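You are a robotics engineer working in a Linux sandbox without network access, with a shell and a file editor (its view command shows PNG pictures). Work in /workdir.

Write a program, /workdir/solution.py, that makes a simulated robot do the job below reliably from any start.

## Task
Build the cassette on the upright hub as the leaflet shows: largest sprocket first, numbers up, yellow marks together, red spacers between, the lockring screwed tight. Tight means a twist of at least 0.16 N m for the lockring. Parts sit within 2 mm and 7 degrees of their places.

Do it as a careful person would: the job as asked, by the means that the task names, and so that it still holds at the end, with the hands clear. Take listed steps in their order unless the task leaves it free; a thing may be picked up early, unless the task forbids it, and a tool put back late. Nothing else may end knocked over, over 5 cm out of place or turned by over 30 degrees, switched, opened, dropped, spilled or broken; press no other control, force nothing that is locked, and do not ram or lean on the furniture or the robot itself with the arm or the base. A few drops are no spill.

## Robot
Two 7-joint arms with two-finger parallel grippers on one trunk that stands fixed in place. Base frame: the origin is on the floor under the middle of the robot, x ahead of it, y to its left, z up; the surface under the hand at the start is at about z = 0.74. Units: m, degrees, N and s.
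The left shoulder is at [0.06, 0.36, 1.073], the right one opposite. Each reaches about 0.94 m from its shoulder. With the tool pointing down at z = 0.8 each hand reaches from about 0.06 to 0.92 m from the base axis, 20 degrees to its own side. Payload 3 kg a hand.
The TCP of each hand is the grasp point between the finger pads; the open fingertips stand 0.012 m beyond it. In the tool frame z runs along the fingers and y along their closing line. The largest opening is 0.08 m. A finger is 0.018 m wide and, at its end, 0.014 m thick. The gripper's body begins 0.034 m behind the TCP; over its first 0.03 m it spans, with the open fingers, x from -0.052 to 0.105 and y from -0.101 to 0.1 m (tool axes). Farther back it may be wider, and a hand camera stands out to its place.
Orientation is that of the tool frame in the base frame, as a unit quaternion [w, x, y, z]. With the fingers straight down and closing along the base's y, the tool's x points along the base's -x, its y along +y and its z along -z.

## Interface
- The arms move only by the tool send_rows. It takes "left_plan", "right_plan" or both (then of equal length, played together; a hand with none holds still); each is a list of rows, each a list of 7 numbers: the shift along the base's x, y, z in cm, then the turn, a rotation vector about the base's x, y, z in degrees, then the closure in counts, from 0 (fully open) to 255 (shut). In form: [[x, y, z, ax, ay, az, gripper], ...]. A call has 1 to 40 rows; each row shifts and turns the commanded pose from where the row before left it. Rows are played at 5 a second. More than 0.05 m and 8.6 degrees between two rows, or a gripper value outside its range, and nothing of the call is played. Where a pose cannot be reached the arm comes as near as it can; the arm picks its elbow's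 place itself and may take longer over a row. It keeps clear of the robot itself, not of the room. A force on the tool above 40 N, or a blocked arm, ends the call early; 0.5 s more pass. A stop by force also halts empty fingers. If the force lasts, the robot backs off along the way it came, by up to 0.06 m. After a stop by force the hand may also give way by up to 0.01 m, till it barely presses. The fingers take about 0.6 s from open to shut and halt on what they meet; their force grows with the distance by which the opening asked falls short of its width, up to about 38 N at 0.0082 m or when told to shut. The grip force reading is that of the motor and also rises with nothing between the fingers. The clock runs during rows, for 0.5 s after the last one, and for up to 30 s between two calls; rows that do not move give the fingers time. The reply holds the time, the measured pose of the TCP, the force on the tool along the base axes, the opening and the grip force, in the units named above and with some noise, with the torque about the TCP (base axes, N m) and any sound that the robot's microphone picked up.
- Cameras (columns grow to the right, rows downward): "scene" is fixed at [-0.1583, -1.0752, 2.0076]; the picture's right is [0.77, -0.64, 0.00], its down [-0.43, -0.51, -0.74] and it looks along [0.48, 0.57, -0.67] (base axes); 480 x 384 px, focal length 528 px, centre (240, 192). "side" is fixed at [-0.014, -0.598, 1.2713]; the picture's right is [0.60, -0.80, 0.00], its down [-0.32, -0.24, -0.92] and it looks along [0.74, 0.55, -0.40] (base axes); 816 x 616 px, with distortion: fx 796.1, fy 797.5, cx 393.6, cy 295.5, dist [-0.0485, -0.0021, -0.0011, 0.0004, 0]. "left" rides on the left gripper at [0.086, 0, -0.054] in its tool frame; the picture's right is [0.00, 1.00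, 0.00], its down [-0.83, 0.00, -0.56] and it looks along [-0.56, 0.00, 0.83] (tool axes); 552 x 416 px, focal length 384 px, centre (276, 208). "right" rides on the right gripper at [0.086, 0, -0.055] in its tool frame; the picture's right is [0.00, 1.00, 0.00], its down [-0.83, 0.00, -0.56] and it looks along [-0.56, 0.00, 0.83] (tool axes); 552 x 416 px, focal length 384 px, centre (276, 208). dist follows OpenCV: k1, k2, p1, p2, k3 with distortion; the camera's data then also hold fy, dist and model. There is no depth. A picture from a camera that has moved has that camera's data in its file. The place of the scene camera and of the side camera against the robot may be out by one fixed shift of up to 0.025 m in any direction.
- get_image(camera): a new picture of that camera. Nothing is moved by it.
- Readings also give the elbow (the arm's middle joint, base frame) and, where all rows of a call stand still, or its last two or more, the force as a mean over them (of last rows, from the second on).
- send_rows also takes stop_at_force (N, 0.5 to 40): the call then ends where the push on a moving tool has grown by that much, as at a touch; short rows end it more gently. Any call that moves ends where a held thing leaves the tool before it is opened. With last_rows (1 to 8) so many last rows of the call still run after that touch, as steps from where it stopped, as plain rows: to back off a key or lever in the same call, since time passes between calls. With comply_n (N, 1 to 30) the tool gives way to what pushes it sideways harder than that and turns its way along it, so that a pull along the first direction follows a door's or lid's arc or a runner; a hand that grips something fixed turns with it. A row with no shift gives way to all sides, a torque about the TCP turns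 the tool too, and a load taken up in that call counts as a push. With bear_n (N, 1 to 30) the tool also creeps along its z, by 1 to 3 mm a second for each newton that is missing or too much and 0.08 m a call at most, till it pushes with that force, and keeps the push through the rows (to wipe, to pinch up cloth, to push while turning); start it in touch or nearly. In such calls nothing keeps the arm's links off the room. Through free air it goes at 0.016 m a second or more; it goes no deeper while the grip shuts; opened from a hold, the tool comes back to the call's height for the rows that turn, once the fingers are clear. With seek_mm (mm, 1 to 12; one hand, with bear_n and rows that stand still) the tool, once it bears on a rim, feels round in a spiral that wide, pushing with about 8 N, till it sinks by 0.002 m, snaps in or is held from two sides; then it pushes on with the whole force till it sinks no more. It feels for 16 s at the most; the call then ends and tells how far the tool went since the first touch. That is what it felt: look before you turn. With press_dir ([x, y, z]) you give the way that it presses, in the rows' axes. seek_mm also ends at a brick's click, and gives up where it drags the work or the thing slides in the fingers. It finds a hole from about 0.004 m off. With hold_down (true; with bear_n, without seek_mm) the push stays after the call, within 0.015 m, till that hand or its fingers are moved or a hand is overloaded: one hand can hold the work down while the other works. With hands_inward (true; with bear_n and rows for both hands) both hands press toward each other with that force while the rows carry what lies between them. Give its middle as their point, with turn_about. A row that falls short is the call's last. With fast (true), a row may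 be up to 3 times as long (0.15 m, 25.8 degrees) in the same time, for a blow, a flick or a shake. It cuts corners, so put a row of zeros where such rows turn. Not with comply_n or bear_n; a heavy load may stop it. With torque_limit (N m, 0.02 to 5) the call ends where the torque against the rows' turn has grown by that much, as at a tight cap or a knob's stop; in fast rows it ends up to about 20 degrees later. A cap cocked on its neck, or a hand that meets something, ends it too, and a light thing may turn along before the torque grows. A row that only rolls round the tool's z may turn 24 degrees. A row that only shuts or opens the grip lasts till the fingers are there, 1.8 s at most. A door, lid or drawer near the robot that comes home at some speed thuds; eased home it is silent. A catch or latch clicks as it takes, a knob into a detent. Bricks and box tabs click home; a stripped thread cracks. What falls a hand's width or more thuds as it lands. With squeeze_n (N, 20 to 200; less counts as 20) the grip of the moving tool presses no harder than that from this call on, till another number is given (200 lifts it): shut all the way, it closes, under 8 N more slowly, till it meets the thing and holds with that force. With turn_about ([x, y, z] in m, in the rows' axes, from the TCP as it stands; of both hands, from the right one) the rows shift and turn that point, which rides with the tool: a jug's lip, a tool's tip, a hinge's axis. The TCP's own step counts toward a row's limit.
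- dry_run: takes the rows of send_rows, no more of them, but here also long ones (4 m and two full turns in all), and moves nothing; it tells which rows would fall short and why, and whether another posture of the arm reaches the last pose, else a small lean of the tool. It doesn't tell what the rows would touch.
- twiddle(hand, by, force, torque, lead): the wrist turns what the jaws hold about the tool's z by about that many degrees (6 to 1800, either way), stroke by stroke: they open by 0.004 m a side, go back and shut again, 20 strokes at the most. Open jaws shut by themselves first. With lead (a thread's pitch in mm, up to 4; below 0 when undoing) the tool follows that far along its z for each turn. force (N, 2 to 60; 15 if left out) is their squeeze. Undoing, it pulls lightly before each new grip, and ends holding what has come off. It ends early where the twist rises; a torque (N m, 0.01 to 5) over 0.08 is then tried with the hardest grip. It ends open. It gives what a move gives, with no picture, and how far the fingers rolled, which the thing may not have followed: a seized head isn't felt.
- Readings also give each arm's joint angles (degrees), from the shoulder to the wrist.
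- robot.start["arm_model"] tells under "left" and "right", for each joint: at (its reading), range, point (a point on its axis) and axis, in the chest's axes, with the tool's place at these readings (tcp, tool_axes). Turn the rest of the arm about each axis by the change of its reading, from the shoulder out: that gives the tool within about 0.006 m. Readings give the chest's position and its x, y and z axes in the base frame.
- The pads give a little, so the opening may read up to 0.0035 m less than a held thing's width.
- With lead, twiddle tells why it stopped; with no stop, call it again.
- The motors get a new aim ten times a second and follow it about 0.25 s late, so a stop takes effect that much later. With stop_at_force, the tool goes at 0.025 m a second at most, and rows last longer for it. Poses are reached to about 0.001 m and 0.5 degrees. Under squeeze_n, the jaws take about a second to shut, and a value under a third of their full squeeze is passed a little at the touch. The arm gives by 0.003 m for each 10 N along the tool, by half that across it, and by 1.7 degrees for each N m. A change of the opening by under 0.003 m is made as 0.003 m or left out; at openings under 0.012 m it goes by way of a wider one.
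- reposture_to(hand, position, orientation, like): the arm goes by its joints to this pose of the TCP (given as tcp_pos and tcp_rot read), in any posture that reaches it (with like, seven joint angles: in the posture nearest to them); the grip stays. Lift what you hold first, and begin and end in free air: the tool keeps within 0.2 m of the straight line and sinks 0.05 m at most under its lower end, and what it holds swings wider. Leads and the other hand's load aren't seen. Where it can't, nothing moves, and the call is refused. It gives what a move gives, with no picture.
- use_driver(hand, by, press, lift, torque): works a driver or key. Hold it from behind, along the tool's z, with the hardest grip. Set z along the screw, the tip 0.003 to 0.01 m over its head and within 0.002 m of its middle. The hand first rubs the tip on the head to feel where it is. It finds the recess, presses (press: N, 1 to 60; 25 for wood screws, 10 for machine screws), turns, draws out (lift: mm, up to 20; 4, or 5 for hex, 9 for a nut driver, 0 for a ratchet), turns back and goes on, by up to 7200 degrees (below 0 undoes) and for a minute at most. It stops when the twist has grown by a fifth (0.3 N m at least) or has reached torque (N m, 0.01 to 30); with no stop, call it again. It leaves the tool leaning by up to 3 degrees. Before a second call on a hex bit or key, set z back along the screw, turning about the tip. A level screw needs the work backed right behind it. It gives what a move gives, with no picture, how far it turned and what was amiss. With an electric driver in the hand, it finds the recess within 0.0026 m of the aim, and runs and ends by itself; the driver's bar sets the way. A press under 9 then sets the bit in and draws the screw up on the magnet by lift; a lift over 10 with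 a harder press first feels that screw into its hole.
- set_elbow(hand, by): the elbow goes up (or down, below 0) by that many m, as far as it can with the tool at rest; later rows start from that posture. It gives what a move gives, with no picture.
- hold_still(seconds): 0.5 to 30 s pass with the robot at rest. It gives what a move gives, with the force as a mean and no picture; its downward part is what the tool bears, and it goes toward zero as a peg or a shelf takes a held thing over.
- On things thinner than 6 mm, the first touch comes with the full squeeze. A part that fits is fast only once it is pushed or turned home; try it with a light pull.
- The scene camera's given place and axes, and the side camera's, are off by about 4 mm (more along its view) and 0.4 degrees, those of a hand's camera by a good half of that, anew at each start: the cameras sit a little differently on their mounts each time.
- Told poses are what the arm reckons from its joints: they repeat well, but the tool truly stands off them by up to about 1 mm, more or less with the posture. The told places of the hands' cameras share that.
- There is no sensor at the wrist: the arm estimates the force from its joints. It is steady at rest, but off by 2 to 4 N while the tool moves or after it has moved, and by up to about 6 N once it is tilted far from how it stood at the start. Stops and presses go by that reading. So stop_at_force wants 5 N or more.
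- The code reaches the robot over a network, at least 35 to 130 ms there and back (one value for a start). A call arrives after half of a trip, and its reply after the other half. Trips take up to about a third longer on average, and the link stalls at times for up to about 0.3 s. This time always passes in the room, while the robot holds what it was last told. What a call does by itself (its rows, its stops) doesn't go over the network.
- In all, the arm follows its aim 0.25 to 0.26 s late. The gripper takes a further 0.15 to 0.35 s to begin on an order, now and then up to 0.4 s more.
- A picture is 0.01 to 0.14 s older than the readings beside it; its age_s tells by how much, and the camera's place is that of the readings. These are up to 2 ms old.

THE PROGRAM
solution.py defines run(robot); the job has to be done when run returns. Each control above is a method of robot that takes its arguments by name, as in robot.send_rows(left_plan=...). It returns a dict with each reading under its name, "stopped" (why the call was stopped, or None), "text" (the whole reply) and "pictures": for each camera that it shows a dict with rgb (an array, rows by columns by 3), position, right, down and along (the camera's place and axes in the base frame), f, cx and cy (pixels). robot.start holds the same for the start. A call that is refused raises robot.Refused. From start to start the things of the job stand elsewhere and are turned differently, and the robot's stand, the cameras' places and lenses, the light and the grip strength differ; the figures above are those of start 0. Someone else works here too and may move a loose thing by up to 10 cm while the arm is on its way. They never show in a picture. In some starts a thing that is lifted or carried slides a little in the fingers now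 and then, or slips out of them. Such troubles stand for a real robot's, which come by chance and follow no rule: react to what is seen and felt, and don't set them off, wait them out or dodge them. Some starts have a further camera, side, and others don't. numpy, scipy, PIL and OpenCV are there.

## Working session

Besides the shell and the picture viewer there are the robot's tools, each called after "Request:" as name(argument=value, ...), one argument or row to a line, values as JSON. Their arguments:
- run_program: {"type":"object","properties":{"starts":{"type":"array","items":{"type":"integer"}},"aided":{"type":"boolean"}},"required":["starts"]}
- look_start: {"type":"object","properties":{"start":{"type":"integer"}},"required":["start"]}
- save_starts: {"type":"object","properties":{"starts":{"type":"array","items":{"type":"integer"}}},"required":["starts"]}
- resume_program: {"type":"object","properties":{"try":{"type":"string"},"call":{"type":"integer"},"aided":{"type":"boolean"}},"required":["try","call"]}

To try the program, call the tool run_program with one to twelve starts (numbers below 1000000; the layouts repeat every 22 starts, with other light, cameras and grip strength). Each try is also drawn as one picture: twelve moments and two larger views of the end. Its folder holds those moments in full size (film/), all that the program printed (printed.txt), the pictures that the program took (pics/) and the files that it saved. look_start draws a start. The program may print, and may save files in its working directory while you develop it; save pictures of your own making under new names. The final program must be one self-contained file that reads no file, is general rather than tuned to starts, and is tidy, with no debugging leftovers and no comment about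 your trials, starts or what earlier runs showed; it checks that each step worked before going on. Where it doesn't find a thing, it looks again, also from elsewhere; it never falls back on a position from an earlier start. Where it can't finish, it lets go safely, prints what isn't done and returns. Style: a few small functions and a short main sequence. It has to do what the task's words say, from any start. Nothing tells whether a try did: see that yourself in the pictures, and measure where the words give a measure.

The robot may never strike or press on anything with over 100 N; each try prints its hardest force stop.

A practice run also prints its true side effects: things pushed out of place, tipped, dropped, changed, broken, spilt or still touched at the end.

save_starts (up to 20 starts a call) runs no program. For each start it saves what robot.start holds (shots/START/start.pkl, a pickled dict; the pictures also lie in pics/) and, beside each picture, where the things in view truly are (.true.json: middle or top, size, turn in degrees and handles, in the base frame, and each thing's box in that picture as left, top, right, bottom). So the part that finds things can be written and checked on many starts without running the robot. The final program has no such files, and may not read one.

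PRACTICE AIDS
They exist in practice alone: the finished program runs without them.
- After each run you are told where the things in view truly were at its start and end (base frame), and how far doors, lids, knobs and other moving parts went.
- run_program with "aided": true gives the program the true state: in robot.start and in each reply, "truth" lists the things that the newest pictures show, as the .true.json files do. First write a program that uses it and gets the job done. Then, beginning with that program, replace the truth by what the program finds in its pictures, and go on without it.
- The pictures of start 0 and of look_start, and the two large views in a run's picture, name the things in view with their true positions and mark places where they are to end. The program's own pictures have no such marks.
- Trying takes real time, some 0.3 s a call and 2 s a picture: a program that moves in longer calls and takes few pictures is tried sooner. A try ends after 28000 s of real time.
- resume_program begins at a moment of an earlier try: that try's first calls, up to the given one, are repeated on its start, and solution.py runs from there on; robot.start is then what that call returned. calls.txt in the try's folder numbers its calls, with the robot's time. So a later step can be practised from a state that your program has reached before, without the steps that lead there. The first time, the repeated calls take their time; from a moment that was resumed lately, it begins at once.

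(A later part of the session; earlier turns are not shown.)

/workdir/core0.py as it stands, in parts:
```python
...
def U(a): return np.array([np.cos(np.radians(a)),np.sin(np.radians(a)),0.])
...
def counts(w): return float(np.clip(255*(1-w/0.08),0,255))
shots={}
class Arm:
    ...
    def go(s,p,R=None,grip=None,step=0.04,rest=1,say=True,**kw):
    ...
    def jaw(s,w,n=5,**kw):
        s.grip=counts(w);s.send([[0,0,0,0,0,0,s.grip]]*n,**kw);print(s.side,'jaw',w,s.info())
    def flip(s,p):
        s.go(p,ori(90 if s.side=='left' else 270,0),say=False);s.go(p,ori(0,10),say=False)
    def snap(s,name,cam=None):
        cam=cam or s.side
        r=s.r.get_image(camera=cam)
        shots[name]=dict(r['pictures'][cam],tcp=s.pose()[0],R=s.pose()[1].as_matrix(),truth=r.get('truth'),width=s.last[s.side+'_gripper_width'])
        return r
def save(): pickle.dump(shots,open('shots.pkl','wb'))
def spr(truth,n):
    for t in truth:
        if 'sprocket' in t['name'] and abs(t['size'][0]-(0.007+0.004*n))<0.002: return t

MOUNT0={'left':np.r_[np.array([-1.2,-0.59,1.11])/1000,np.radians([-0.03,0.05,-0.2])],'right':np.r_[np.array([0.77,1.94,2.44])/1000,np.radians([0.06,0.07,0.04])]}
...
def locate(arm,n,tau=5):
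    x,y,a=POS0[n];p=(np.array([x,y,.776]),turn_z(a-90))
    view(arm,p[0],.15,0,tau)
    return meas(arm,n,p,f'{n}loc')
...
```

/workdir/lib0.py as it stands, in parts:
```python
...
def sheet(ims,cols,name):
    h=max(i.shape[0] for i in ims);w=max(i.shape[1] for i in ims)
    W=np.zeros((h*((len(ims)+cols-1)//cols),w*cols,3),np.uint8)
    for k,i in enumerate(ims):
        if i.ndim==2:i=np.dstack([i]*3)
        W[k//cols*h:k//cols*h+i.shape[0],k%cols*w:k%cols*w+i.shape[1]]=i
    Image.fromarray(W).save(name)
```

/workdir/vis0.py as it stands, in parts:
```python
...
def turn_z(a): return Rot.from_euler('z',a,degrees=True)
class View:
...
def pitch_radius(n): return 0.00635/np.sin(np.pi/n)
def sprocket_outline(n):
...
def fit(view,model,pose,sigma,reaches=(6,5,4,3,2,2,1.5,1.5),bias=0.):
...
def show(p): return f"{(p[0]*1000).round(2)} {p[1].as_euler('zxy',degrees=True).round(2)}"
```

```bash
cd /workdir; head -12 runs/006_start0/printed.txt | cut -c1-220; python3 -c "
from lib0 import *
s=pickle.load(open('runs/006_start0/shots.pkl','rb'))
sheet([cv2.resize(s[k]['rgb'][190:],None,fx=1.6,fy=1.6,interpolation=cv2.INTER_CUBIC) for k in ['28b','26b','24c','24d']],2,'v/a.png')"
```

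```text
=== windows 28
    28loc [845.13 318.04 776.38] [-163.01   -0.09   -0.04] 1.0 ([0.845, 0.318, 0.775], -73.0, 0)
left go [0.8451 0.318  0.808 ] err [-0.5  0.9  0.1] [-0.3   0.12 -0.21] F [0.1, -1.1, 1.2] T [-0.01, 0.14, 0.18] w 0.0521 ff 0.0 
left go [0.8451 0.318  0.791 ] err [-0.7  0.5 -0.5] [-0.2   0.16 -0.21] F [-0.9, -2.2, 1.3] T [0.02, -0.07, 0.11] w 0.0521 ff 0.2 
    28a [845.13 317.69 775.98] [-163.05   -0.06    0.  ] 0.77 ([0.845, 0.318, 0.775], -73.0, 0)
 | d in row 5 (left hand): the force on the tool changed by as much as was asked; the commanded pose now lies on the row's line, as far along as the tool got
left go [0.8451 0.318  0.782 ] err [-0.1  0.4  6.1] [-0.2   0.16 -0.21] F [0.2, -2.7, 1.2] T [0.08, -0.03, 0.18] w 0.0521 ff 0.1 stopped in row 5 (left hand): the force on the tool changed by as much as was asked; the co
    28b [845.18 317.56 776.29] [-163.04   -0.07   -0.03] 0.77 ([0.845, 0.318, 0.775], -73.0, 0)
left go [0.8451 0.318  0.848 ] err [-0.2  0.1  0.4] [0. 0. 0.] F [-0.6, -0.6, -2.7] T [-0.15, 0.04, -0.16] w 0.0521 ff 0.1 
=== gap 24
    24loc [ 817.11 -208.49  775.63] [171.33  -0.11   0.13] 1.0 ([0.817, -0.209, 0.775], -99.0, 0)
141.33070246606167 6.330702466061666 0.06738620088570577
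```

View /workdir/v/a.png

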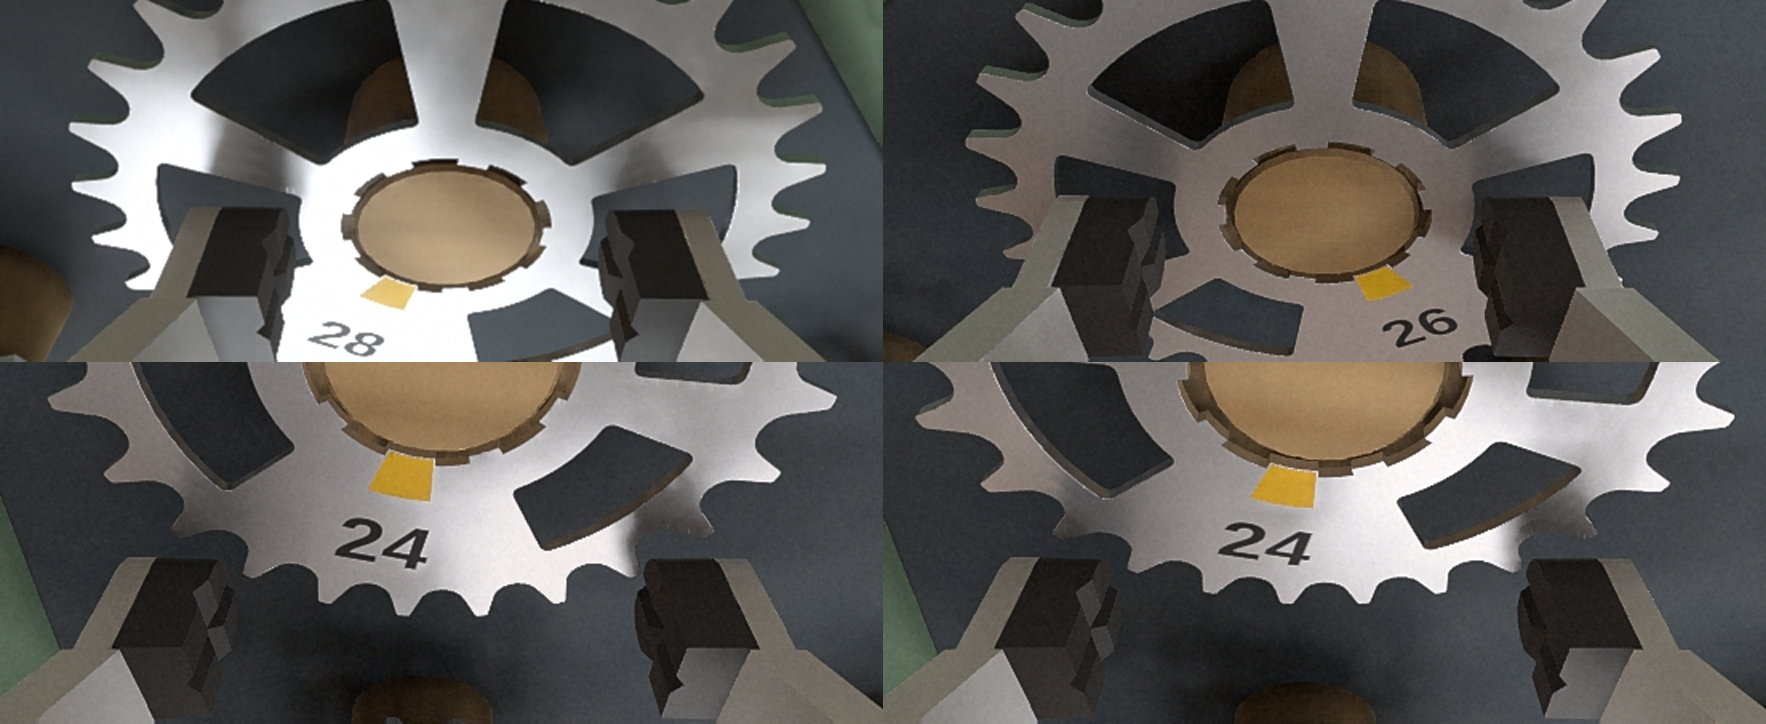

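```bash
cd /workdir; cat >> core0.py <<'EOF'
def pinch_ori(A,phi,s):
    f=np.radians(phi);z=np.cos(f)*U(A)-np.sin(f)*Z;y=s*(np.sin(f)*U(A)+np.cos(f)*Z)
    return Rot.from_matrix(np.column_stack([np.cross(y,z),y,z]))
def tr(arm,n,name,side=False):
    r=arm.snap(name);t=spr(r['truth'],n)
    if side or t is None:
        r=arm.snap(name+'s','side');t=t or spr(r['truth'],n)
    print('   ',name,t and (t['centre'],t['yaw'],t['tilt']))
EOF
cat > e4.py <<'EOF'
def wedge(arm,n,A,phi0,s0,cam):
    print('=== wedge',n,A,phi0,s0)
    p=locate(arm,n,5);c=np.r_[p[0][:2],.774];Rr=pitch_radius(n)+.0024
    def pose(th,phi,extra=0):
        al=np.radians(phi-th);w=s0*np.tan(al)+.002/np.cos(al)
        t=np.radians(th);rim=c+U(A)*.02+(Rr+.02)*(-np.cos(t)*U(A)+np.sin(t)*Z)
        R=pinch_ori(A,phi,cam);y=R.apply([0,cam,0]);z=R.apply([0,0,1])
        return rim+y*w/2+z*(s0-.012),R,w
    q,R,w=pose(0,phi0);z=R.apply([0,0,1]);print('w',w)
    arm.go(arm.cmd[0]+Z*.05,say=False)
    arm.go(q-z*.04+Z*.02,R,grip=counts(w+.005),say=False);arm.go(q-z*.02,rest=2);arm.go(q,step=.004);tr(arm,n,f'{n}a')
    arm.jaw(0,n=8,squeeze_n=20);tr(arm,n,f'{n}b')
    for k,(th,phi) in enumerate([(10,phi0-2),(20,phi0-6),(32,56),(48,48)]):
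        q,R,w=pose(th,phi);arm.go(q,R,step=.003);tr(arm,n,f'{n}{"cdef"[k]}')
    arm.go(q+Z*.06,step=.01);tr(arm,n,f'{n}g')
def run(robot):
    L,Rr=Arm(robot,'left'),Arm(robot,'right')
    L.flip([0.6,0.3,1.0]);Rr.flip([0.6,-0.3,1.0])
    wedge(L,28,-30,70,.008,1)
    wedge(Rr,26,50,62,.009,-1)
    save()
EOF
cat core0.py vis0.py e4.py > solution.py
```

```text
(no output)
```

Request:
run_program(
  starts=[0],
  aided=true,
)

```text
start 0: the program ran to its end; ended at 64 s after 42 calls; force stops 0; side effects: none; picture: runs/007_start0/film.png
truly, at the start (base frame, m): cassette sprocket middle [0.845, 0.318, 0.775], turned -73.0 degrees; cassette sprocket middle [0.832, 0.158, 0.775], turned -73.0 degrees; cassette sprocket middle [0.722, 0.355, 0.775], turned -93.0 degrees; cassette sprocket middle [0.714, 0.25, 0.775], turned -109.0 degrees; cassette sprocket middle [0.706, 0.138, 0.775], turned -126.0 degrees; spacer ring middle [0.624, 0.357, 0.775], turned -94.0 degrees; spacer ring middle [0.618, 0.282, 0.775], turned -94.0 degrees; spacer ring middle [0.613, 0.208, 0.775], turned -94.0 degrees; spacer ring middle [0.607, 0.133, 0.775], turned -94.0 degrees; cassette sprocket middle [0.817, -0.209, 0.775], turned -99.0 degrees; cassette sprocket middle [0.816, -0.369, 0.775], turned -97.0 degrees; cassette sprocket middle [0.686, -0.218, 0.775], turned -122.0 degrees; cassette sprocket middle [0.691, -0.358, 0.775], turned -122.0 degrees; spacer ring middle [0.595, -0.175, 0.775], turned -90.0 degrees; spacer ring middle [0.594, -0.25, 0.775], turned -90.0 degrees; spacer ring middle [0.593, -0.325, 0.775], turned -90.0 degrees
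truly, at the end (base frame, m): cassette sprocket middle [0.853, 0.311, 0.775], turned -78.0 degrees; cassette sprocket middle [0.836, 0.154, 0.775], turned -74.0 degrees; cassette sprocket middle [0.728, 0.353, 0.775], turned -94.0 degrees; cassette sprocket middle [0.719, 0.248, 0.775], turned -110.0 degrees; cassette sprocket middle [0.709, 0.136, 0.775], turned -127.0 degrees; spacer ring middle [0.631, 0.357, 0.775], turned -95.0 degrees; spacer ring middle [0.624, 0.282, 0.775], turned -95.0 degrees; spacer ring middle [0.617, 0.208, 0.775], turned -95.0 degrees; spacer ring middle [0.61, 0.133, 0.775], turned -96.0 degrees; cassette sprocket middle [0.818, -0.207, 0.775], turned -98.0 degrees; cassette sprocket middle [0.828, -0.355, 0.773], turned -99.0 degrees; cassette sprocket middle [0.687, -0.217, 0.775], turned -122.0 degrees; cassette sprocket middle [0.693, -0.357, 0.775], turned -122.0 degrees; spacer ring middle [0.595, -0.175, 0.775], turned -90.0 degrees; spacer ring middle [0.595, -0.25, 0.775], turned -90.0 degrees; spacer ring middle [0.595, -0.325, 0.775], turned -90.0 degrees
.06, 0.19, 0.01] w 0.0323 ff 0.2 
    28a ([0.845, 0.318, 0.775], -73.0, 0)
left jaw 0 F [-2.1, 0.9, 1.8] T [-0.23, -0.06, -0.19] w 0.0 ff 29.5 
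    28b ([0.853, 0.312, 0.779], -78.0, 10)
left go [0.8004 0.3436 0.7946] err [-0.4  0.8 -0.4] [-0.24  0.02 -0.12] F [-1.2, 1.1, -0.2] T [-0.19, -0.14, -0.18] w 0.0 ff 29.7 
    28c ([0.853, 0.311, 0.775], -78.0, 0)
left go [0.8007 0.3434 0.807 ] err [ 0.   0.3 -0.2] [ 0.18 -0.13 -0.08] F [-0.8, -0.5, -0.4] T [-0.23, -0.08, 0.12] w 0.0 ff 29.4 
    28d ([0.853, 0.311, 0.775], -78.0, 0)
left go [0.8045 0.3412 0.8208] err [-0.4  1.1  0.7] [-0.02  0.13 -0.09] F [-1.7, 0.8, -0.8] T [-0.35, -0.07, -0.16] w 0.0 ff 29.2 
    28e ([0.853, 0.311, 0.775], -78.0, 0)
left go [0.815  0.3352 0.8364] err [ 0.7  1.1 -0.2] [ 0.03 -0.02  0.18] F [-1.3, -0.6, 0.3] T [-0.18, -0.01, 0.05] w 0.0 ff 29.3 
    28f ([0.853, 0.311, 0.775], -78.0, 0)
left go [0.815  0.3352 0.8964] err [-0.6  0.2 -0.6] [ 0.03 -0.02  0.18] F [-0.2, 1.1, 1.8] T [-0.23, 0.3, -0.2] w 0.0 ff 29.6 
    28g ([0.853, 0.311, 0.775], -78.0, 0)
=== wedge 26 50 62 0.009
    26loc [ 815.78 -368.66  775.89] [173.06  -0.16   0.15] 0.99 ([0.816, -0.369, 0.775], -97.0, 0)
w 0.02118664712449601
right go [ 0.7795 -0.412   0.7993] err [-0.7 -0.9  0.3] [-0.33 -0.05  0.08] F [1.0, -1.6, -0.1] T [0.24, -0.08, -0.09] w 0.0258 ff 0.2 
right go [ 0.7855 -0.4048  0.7816] err [-0.4 -1.   0.3] [-0.24 -0.21  0.03] F [2.1, -2.5, -0.1] T [0.4, 0.21, 0.04] w 0.0258 ff 0.1 
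    26a ([0.816, -0.369, 0.775], -97.0, 0)
right jaw 0 F [-5.2, -6.9, 4.8] T [0.31, 0.11, 0.26] w 0.0091 ff 17.7 
    26b ([0.818, -0.367, 0.775], -96.0, 0)
right go [ 0.784  -0.4065  0.7931] err [-0.5 -0.9  1.2] [-0.26  0.03  0.01] F [0.7, -2.3, 0.2] T [0.34, 0.06, -0.04] w 0.0 ff 29.4 
    26c ([0.828, -0.355, 0.774], -99.0, 15)
right go [ 0.7846 -0.4058  0.8047] err [-0.4 -0.6  1. ] [-0.1  -0.    0.12] F [0.1, -2.8, 0.0] T [0.3, -0.05, 0.01] w 0.0 ff 29.2 
    26d ([0.828, -0.355, 0.773], -99.0, 24)
right go [ 0.7883 -0.4014  0.818 ] err [-0.7  0.   0.8] [-0.1  -0.    0.12] F [0.1, -2.5, 0.6] T [0.17, -0.03, -0.15] w 0.0 ff 29.8 
    26e ([0.828, -0.355, 0.773], -99.0, 24)
right go [ 0.7955 -0.3928  0.8327] err [-0.8 -0.7  1.1] [ 0.1   0.17 -0.02] F [1.6, -1.6, -1.3] T [0.2, -0.02, -0.02] w 0.0 ff 29.5 
    26f ([0.828, -0.355, 0.773], -99.0, 24)
right go [ 0.7955 -0.3928  0.8927] err [-1.  -0.5  1.5] [0.09 0.25 0.16] F [0.0, -2.5, -0.2] T [0.17, -0.18, -0.01] w 0.0 ff 29.2 
    26g ([0.828, -0.355, 0.773], -99.0, 24)
```

```bash
cd /workdir; d=$(ls -d runs/* | tail -1); cut -c1-170 $d/printed.txt | head -22; python3 -c "
from lib0 import *
s=pickle.load(open('$d/shots.pkl','rb'))
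sheet([s[f'{n}{k}']['rgb'][100:,60:500] for n in (28,26) for k in 'abcg'],4,'v/a.png')"
```

```text
=== wedge 28 -30 70 0.008
    28loc [845.15 317.75 776.7 ] [-163.04   -0.07   -0.04] 1.0 ([0.845, 0.318, 0.775], -73.0, 0)
w 0.027827428155963146
left go [0.7982 0.3449 0.8013] err [-0.5  1.1 -0.3] [ 0.05 -0.   -0.04] F [0.6, 2.1, 1.4] T [-0.41, 0.08, -0.01] w 0.0323 ff 0.0 
left go [0.8041 0.3415 0.7825] err [-0.3  0.4 -0.3] [ 0.05 -0.   -0.04] F [-0.2, -1.3, 2.7] T [-0.06, 0.19, 0.01] w 0.0323 ff 0.2 
    28a ([0.845, 0.318, 0.775], -73.0, 0)
left jaw 0 F [-2.1, 0.9, 1.8] T [-0.23, -0.06, -0.19] w 0.0 ff 29.5 
    28b ([0.853, 0.312, 0.779], -78.0, 10)
left go [0.8004 0.3436 0.7946] err [-0.4  0.8 -0.4] [-0.24  0.02 -0.12] F [-1.2, 1.1, -0.2] T [-0.19, -0.14, -0.18] w 0.0 ff 29.7 
    28c ([0.853, 0.311, 0.775], -78.0, 0)
left go [0.8007 0.3434 0.807 ] err [ 0.   0.3 -0.2] [ 0.18 -0.13 -0.08] F [-0.8, -0.5, -0.4] T [-0.23, -0.08, 0.12] w 0.0 ff 29.4 
    28d ([0.853, 0.311, 0.775], -78.0, 0)
left go [0.8045 0.3412 0.8208] err [-0.4  1.1  0.7] [-0.02  0.13 -0.09] F [-1.7, 0.8, -0.8] T [-0.35, -0.07, -0.16] w 0.0 ff 29.2 
    28e ([0.853, 0.311, 0.775], -78.0, 0)
left go [0.815  0.3352 0.8364] err [ 0.7  1.1 -0.2] [ 0.03 -0.02  0.18] F [-1.3, -0.6, 0.3] T [-0.18, -0.01, 0.05] w 0.0 ff 29.3 
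    28f ([0.853, 0.311, 0.775], -78.0, 0)
left go [0.815  0.3352 0.8964] err [-0.6  0.2 -0.6] [ 0.03 -0.02  0.18] F [-0.2, 1.1, 1.8] T [-0.23, 0.3, -0.2] w 0.0 ff 29.6 
    28g ([0.853, 0.311, 0.775], -78.0, 0)
=== wedge 26 50 62 0.009
    26loc [ 815.78 -368.66  775.89] [173.06  -0.16   0.15] 0.99 ([0.816, -0.369, 0.775], -97.0, 0)
w 0.02118664712449601
right go [ 0.7795 -0.412   0.7993] err [-0.7 -0.9  0.3] [-0.33 -0.05  0.08] F [1.0, -1.6, -0.1] T [0.24, -0.08, -0.09] w 0.0258 ff 0.2 
```

View /workdir/v/a.png

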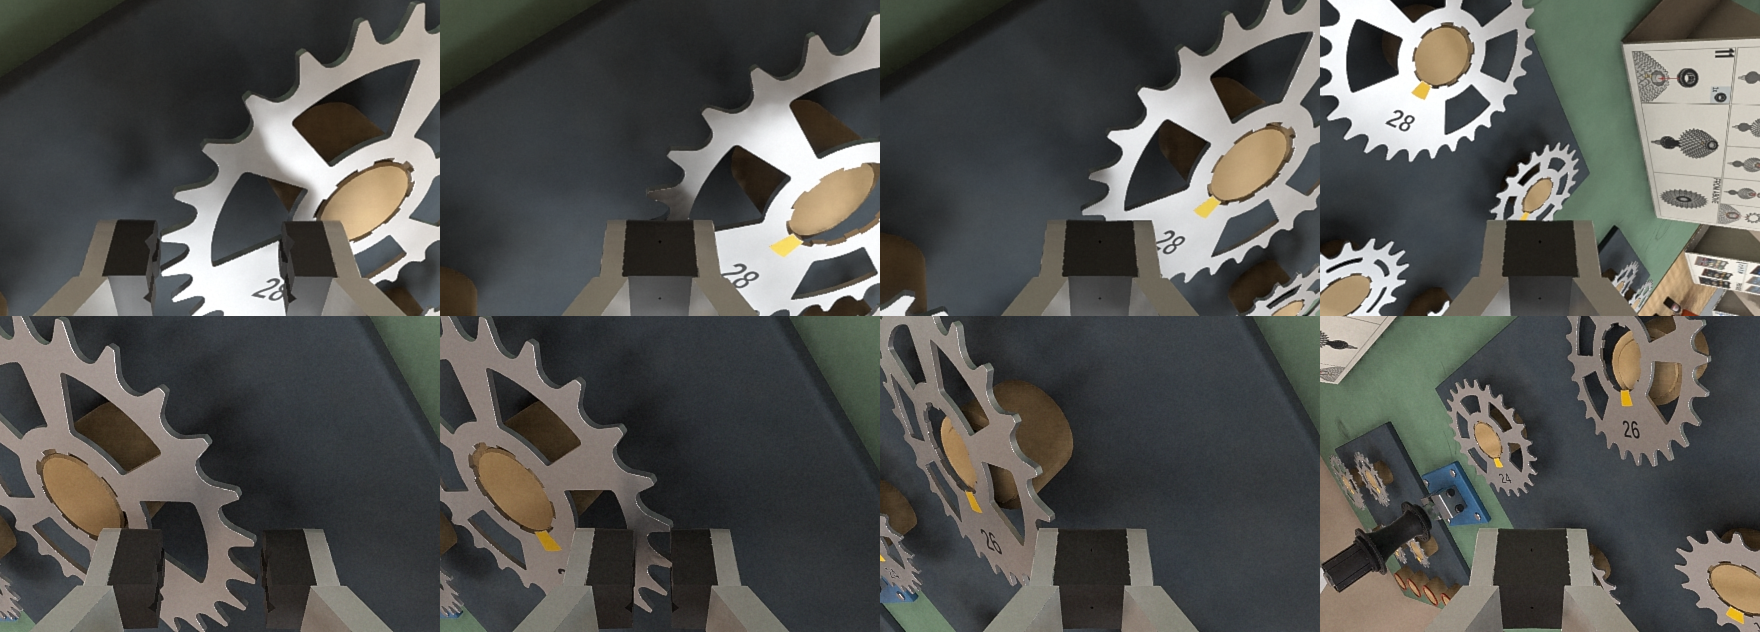

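```bash
cd /workdir; python3 -c "import mujoco" 2>&1 | tail -1; cat > e5.py <<'EOF'
def lean(arm,n,A,cam):
    print('=== lean',n,A)
    p=locate(arm,n,5);c=np.r_[p[0][:2],.774];Rr=pitch_radius(n)+.0024
    R=pinch_ori(A,72,cam);y=R.apply([0,cam,0]);z=R.apply([0,0,1]);w=.055
    q=c-U(A)*Rr+y*w/2-z*.001
    arm.go(arm.cmd[0]+Z*.05,say=False)
    arm.go(q-U(A)*.004+Z*.05,R,grip=counts(w),say=False);arm.go(q-U(A)*.004,step=.01);tr(arm,n,f'{n}a')
    for k,(f,u) in enumerate([(.001,0),(.003,.006),(.008,.010),(.014,.013),(.02,.016)]):
        arm.go(q+U(A)*f+Z*u,step=.002);tr(arm,n,f'{n}l{k}')
    arm.go(q+U(A)*.01+Z*.02,step=.004,say=False)
    arm.go(q+U(A)*.03+Z*.09+R.apply([0,0,0]),pinch_ori(A,80,cam),step=.01,say=False)
    best=None
    r=arm.snap(f'{n}lean');v=View(shots[f'{n}lean'],MOUNT0[arm.side]);t=spr(r['truth'],n);print(t)
    g=(np.array(t['centre'])+Z*.001,Rot.from_rotvec(U(A+90)*np.radians(t['tilt']))*turn_z(t['yaw']-90))
    p,ql=fit(v,sprocket_outline(n),g,[.01,.01,.005,.1,.1,.1],(10,8,6,5,4,3,2,2,1.5,1.5),bias=.1);print('lean',show(p),ql)
    return p
def pinch(arm,n,p,cam,phi,s0):
    nz=p[1].apply(Z);th=np.degrees(np.arccos(nz[2]));A=np.degrees(np.arctan2(nz[1],nz[0]));Rr=pitch_radius(n)+.0024
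    up=-np.cos(np.radians(th))*U(A)+np.sin(np.radians(th))*Z
    rim=p[0]-nz*.002+up*Rr;foot=p[0]-nz*.002-up*Rr;print('th',th,'A',A,'rim',rim,'foot',foot)
    def pose(th,phi):
        al=np.radians(phi-th);w=s0*np.tan(al)+.002/np.cos(al)
        t=np.radians(th);rim=foot+2*Rr*(-np.cos(t)*U(A)+np.sin(t)*Z)
        R=pinch_ori(A,phi,cam);y=R.apply([0,cam,0]);z=R.apply([0,0,1])
        return rim+y*w/2+z*(s0-.012),R,w
    q,R,w=pose(th,phi);z=R.apply([0,0,1]);print('w',w,'corner',q[2]+.034*np.sin(np.radians(phi))-.101*np.cos(np.radians(phi)))
    arm.go(q-z*.04,R,grip=counts(w+.008),say=False);arm.go(q-z*.02,rest=2);arm.go(q,step=.004);tr(arm,n,f'{n}pa')
    arm.jaw(0,n=8,squeeze_n=20);tr(arm,n,f'{n}pb')
    for k,(t,f) in enumerate([(th+5,phi-3),(th+10,phi-8),(45,45)]):
        q,R,w=pose(t,f);arm.go(q,R,step=.003);tr(arm,n,f'{n}p{"cde"[k]}')
    arm.go(q+Z*.06,step=.01,squeeze_n=200);tr(arm,n,f'{n}pg')
def run(robot):
    L,Rr=Arm(robot,'left'),Arm(robot,'right')
    L.flip([0.6,0.3,1.0]);Rr.flip([0.6,-0.3,1.0])
    pinch(L,28,lean(L,28,-45,1),1,56,.014)
    pinch(Rr,20,lean(Rr,20,0,-1),-1,60,.014)
    save()
EOF
cat core0.py vis0.py e5.py > solution.py
```

```text
(no output)
```

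Request:
run_program(
  starts=[0],
  aided=true,
)

```text
start 0: the program ran to its end; ended at 84 s after 70 calls; force stops 0; side effects: cog is still touched; cog is still touched; picture: runs/008_start0/film.png
truly, at the start (base frame, m): cassette sprocket middle [0.845, 0.318, 0.775], turned -73.0 degrees; cassette sprocket middle [0.832, 0.158, 0.775], turned -73.0 degrees; cassette sprocket middle [0.722, 0.355, 0.775], turned -93.0 degrees; cassette sprocket middle [0.714, 0.25, 0.775], turned -109.0 degrees; cassette sprocket middle [0.706, 0.138, 0.775], turned -126.0 degrees; spacer ring middle [0.624, 0.357, 0.775], turned -94.0 degrees; spacer ring middle [0.618, 0.282, 0.775], turned -94.0 degrees; spacer ring middle [0.613, 0.208, 0.775], turned -94.0 degrees; spacer ring middle [0.607, 0.133, 0.775], turned -94.0 degrees; cassette sprocket middle [0.817, -0.209, 0.775], turned -99.0 degrees; cassette sprocket middle [0.816, -0.369, 0.775], turned -97.0 degrees; cassette sprocket middle [0.686, -0.218, 0.775], turned -122.0 degrees; cassette sprocket middle [0.691, -0.358, 0.775], turned -122.0 degrees; spacer ring middle [0.595, -0.175, 0.775], turned -90.0 degrees; spacer ring middle [0.594, -0.25, 0.775], turned -90.0 degrees; spacer ring middle [0.593, -0.325, 0.775], turned -90.0 degrees
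truly, at the end (base frame, m): cassette sprocket middle [0.857, 0.301, 0.854], turned -81.0 degrees; cassette sprocket middle [0.832, 0.158, 0.775], turned -73.0 degrees; cassette sprocket middle [0.722, 0.355, 0.775], turned -93.0 degrees; cassette sprocket middle [0.714, 0.25, 0.775], turned -109.0 degrees; cassette sprocket middle [0.706, 0.138, 0.775], turned -126.0 degrees; spacer ring middle [0.624, 0.357, 0.775], turned -94.0 degrees; spacer ring middle [0.618, 0.282, 0.775], turned -94.0 degrees; spacer ring middle [0.613, 0.208, 0.775], turned -94.0 degrees; spacer ring middle [0.607, 0.133, 0.775], turned -94.0 degrees; cassette sprocket middle [0.817, -0.209, 0.775], turned -99.0 degrees; cassette sprocket middle [0.816, -0.369, 0.775], turned -97.0 degrees; cassette sprocket middle [0.708, -0.22, 0.84], turned -116.0 degrees; cassette sprocket middle [0.691, -0.358, 0.775], turned -122.0 degrees; spacer ring middle [0.595, -0.175, 0.775], turned -90.0 degrees; spacer ring middle [0.594, -0.252, 0.775], turned -91.0 degrees; spacer ring middle [0.593, -0.325, 0.775], turned -90.0 degrees
0551 ff 0.2 
    20a ([0.686, -0.218, 0.775], -122.0, 0)
right go [ 0.6699 -0.2178  0.7834] err [-0.  -0.3 -0.2] [ 0.05 -0.31  0.17] F [-0.9, -1.4, 0.5] T [0.27, -0.1, -0.14] w 0.0551 ff 0.1 
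    20l0 ([0.687, -0.218, 0.775], -122.0, 0)
right go [ 0.6719 -0.2178  0.7894] err [-0.5 -0.3  0.2] [ 0.05 -0.31  0.17] F [-0.2, -1.5, 0.7] T [0.15, -0.06, -0.29] w 0.0551 ff 0.1 
    20l1 ([0.69, -0.218, 0.775], -122.0, 6)
right go [ 0.6769 -0.2178  0.7934] err [-0.1 -0.6  0.1] [ 0.05 -0.31  0.17] F [0.0, -1.4, -0.2] T [0.22, 0.06, 0.05] w 0.0551 ff 0.1 
    20l2 ([0.694, -0.217, 0.773], -118.0, 31)
right go [ 0.6829 -0.2178  0.7964] err [-0.  -0.3  0.4] [ 0.05 -0.31  0.17] F [0.2, -1.6, -0.4] T [0.21, 0.12, -0.1] w 0.0551 ff 0.0 
    20l3 ([0.694, -0.217, 0.773], -118.0, 31)
right go [ 0.6889 -0.2178  0.7994] err [-0.2  0.  -0. ] [ 0.05 -0.31  0.17] F [-0.3, -1.8, -0.1] T [0.14, -0.13, 0.03] w 0.0551 ff 0.2 
    20l4 ([0.701, -0.219, 0.771], -121.0, 29)
{'name': 'cassette sprocket', 'centre': [0.701, -0.219, 0.771], 'size': [0.087, 0.085, 0.002], 'yaw': -121.0, 'tilt': 28, 'foot_top_z': [0.742, 0.801]}
lean [ 700.66 -217.74  772.23] [145.11  -0.68  28.54] 1.0
th 28.550913762619963 A 1.4137104346029266 rim [ 0.66194902 -0.21869584  0.79102262] foot [ 0.73745389 -0.21683246  0.7499274 ]
w 0.010906487721967239 corner 0.77096205750148
right go [ 0.6577 -0.2188  0.8093] err [ 0.  -0.5 -0.3] [ 0.13  0.16 -0.04] F [-0.3, -1.4, 0.5] T [0.16, -0.13, -0.1] w 0.019 ff 0.0 
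right go [ 0.6677 -0.2186  0.792 ] err [-0.2 -0.2 -0. ] [ 0.13  0.16 -0.04] F [-0.6, -2.9, 0.7] T [0.28, -0.14, 0.19] w 0.019 ff 0.1 
    20pa ([0.701, -0.219, 0.771], -121.0, 28)
right jaw 0 F [0.5, -3.0, 5.2] T [0.14, -0.49, 0.16] w 0.0084 ff 24.6 
    20pb ([0.702, -0.219, 0.773], -121.0, 31)
right go [ 0.6704 -0.2185  0.798 ] err [ 0.6 -0.2  2.4] [ 0.02 -1.05  0.28] F [0.0, -2.2, 5.8] T [0.26, -0.31, -0.05] w 0.0061 ff 20.2 
    20pc ([0.703, -0.219, 0.775], -120.0, 35)
right go [ 0.6736 -0.2184  0.8036] err [ 0.3 -0.9  1.8] [ 0.09 -0.56  0.07] F [1.3, -2.3, 4.4] T [0.23, -0.22, 0.18] w 0.0038 ff 16.6 
    20pd ([0.705, -0.219, 0.778], -118.0, 40)
right go [ 0.6788 -0.2183  0.81  ] err [ 0.5 -0.   4. ] [ 0.07  0.95 -0.33] F [10.3, 3.4, 20.5] T [-0.06, 1.46, -0.34] w 0.0015 ff 18.2 
    20pe ([0.708, -0.218, 0.785], -116.0, 46)
right go [ 0.6788 -0.2183  0.87  ] err [-0.2 -1.5 -0.1] [ 0.18 -0.    0.06] F [0.8, -2.5, 0.9] T [0.31, -0.18, 0.11] w 0.0015 ff 37.8 
    20pg ([0.708, -0.22, 0.84], -116.0, 45)
```

```bash
cd /workdir; d=$(ls -d runs/* | tail -1); cut -c1-170 $d/printed.txt | sed 's/ err.*F \[/ F [/' | head -48; python3 -c "
from lib0 import *
s=pickle.load(open('$d/shots.pkl','rb'))
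sheet([s[f'{n}{k}']['rgb'][100:,60:500] for n in (28,20) for k in ['lean','pa','pb','pg']],4,'v/a.png')"
```

```text
=== lean 28 -45
    28loc [845.15 317.75 776.7 ] [-163.04   -0.07   -0.04] 1.0 ([0.845, 0.318, 0.775], -73.0, 0)
left go [0.8188 0.3441 0.7834] F [-0.4, -0.5, 2.3] T [0.02, -0.02, 0.14] w 0.0551 ff 0.2 
    28a ([0.845, 0.318, 0.775], -73.0, 0)
left go [0.8223 0.3406 0.7834] F [-1.0, -0.4, 2.3] T [-0.06, 0.06, 0.0] w 0.0551 ff 0.1 
    28l0 ([0.845, 0.318, 0.775], -73.0, 0)
left go [0.8237 0.3392 0.7894] F [-1.3, 0.7, -0.4] T [-0.2, -0.02, 0.0] w 0.0551 ff 0.4 
    28l1 ([0.846, 0.315, 0.776], -74.0, 4)
left go [0.8273 0.3356 0.7934] F [-2.3, 0.8, -1.7] T [-0.37, -0.28, 0.06] w 0.0551 ff 0.0 
    28l2 ([0.848, 0.313, 0.774], -76.0, 23)
left go [0.8315 0.3314 0.7964] F [-2.1, 0.9, -1.2] T [-0.38, -0.19, -0.11] w 0.0551 ff 0.1 
    28l3 ([0.848, 0.313, 0.774], -76.0, 23)
left go [0.8358 0.3271 0.7994] F [-0.6, -0.4, 0.7] T [-0.19, -0.04, -0.04] w 0.0551 ff 0.4 
    28l4 ([0.849, 0.313, 0.775], -77.0, 25)
{'name': 'cassette sprocket', 'centre': [0.849, 0.311, 0.774], 'size': [0.119, 0.117, 0.002], 'yaw': -75.0, 'tilt': 23, 'foot_top_z': [0.743, 0.804]}
lean [849.56 310.62 775.93] [-161.46   17.66   14.31] 0.9941002949852508
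th 22.58473063271756 A -52.17546539079285 rim [0.81561428 0.35434042 0.79678218] foot [0.88255747 0.26811404 0.75137648]
w 0.011632720459235036 corner 0.7700853639271915
left go [0.8124 0.3585 0.815 ] F [-2.1, 0.2, -0.1] T [-0.19, -0.24, 0.16] w 0.0201 ff 0.1 
left go [0.8193 0.3496 0.7984] F [-0.8, 0.9, 0.4] T [-0.27, -0.02, -0.1] w 0.0201 ff 0.0 
    28pa ([0.849, 0.311, 0.774], -75.0, 23)
left jaw 0 F [-1.9, 0.1, 2.7] T [-0.52, -0.41, -0.03] w 0.0103 ff 18.6 
    28pb ([0.849, 0.311, 0.775], -76.0, 24)
left go [0.8212 0.3471 0.8072] F [0.2, -0.7, 1.0] T [-0.69, -0.38, -0.07] w 0.0068 ff 27.9 
    28pc ([0.851, 0.309, 0.78], -77.0, 29)
left go [0.8236 0.344  0.8155] F [-1.3, -0.5, -0.8] T [-0.61, -0.31, -0.17] w 0.0046 ff 17.6 
    28pd ([0.852, 0.307, 0.784], -78.0, 34)
left go [0.8326 0.3325 0.8343] F [-0.3, 0.3, -1.9] T [-0.4, -0.03, -0.14] w 0.0015 ff 17.1 
    28pe ([0.856, 0.301, 0.793], -81.0, 45)
left go [0.8326 0.3325 0.8943] F [-2.0, -0.9, -3.2] T [-0.08, -0.19, -0.04] w 0.0011 ff 37.4 
    28pg ([0.856, 0.301, 0.854], -81.0, 45)
=== lean 20 0
    20loc [ 686.06 -217.82  776.03] [147.64  -0.08   0.14] 1.0 ([0.686, -0.218, 0.775], -122.0, 0)
right go [ 0.6649 -0.2178  0.7834] F [0.1, -0.7, 0.3] T [0.38, 0.07, -0.15] w 0.0551 ff 0.2 
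    20a ([0.686, -0.218, 0.775], -122.0, 0)
right go [ 0.6699 -0.2178  0.7834] F [-0.9, -1.4, 0.5] T [0.27, -0.1, -0.14] w 0.0551 ff 0.1 
    20l0 ([0.687, -0.218, 0.775], -122.0, 0)
right go [ 0.6719 -0.2178  0.7894] F [-0.2, -1.5, 0.7] T [0.15, -0.06, -0.29] w 0.0551 ff 0.1 
    20l1 ([0.69, -0.218, 0.775], -122.0, 6)
right go [ 0.6769 -0.2178  0.7934] F [0.0, -1.4, -0.2] T [0.22, 0.06, 0.05] w 0.0551 ff 0.1 
    20l2 ([0.694, -0.217, 0.773], -118.0, 31)
right go [ 0.6829 -0.2178  0.7964] F [0.2, -1.6, -0.4] T [0.21, 0.12, -0.1] w 0.0551 ff 0.0 
    20l3 ([0.694, -0.217, 0.773], -118.0, 31)
right go [ 0.6889 -0.2178  0.7994] F [-0.3, -1.8, -0.1] T [0.14, -0.13, 0.03] w 0.0551 ff 0.2 
    20l4 ([0.701, -0.219, 0.771], -121.0, 29)
{'name': 'cassette sprocket', 'centre': [0.701, -0.219, 0.771], 'size': [0.087, 0.085, 0.002], 'yaw': -121.0, 'tilt': 28, 'foot_top_z': [0.742, 0.801]}
lean [ 700.66 -217.74  772.23] [145.11  -0.68  28.54] 1.0
th 28.550913762619963 A 1.4137104346029266 rim [ 0.66194902 -0.21869584  0.79102262] foot [ 0.73745389 -0.21683246  0.7499274 ]
```

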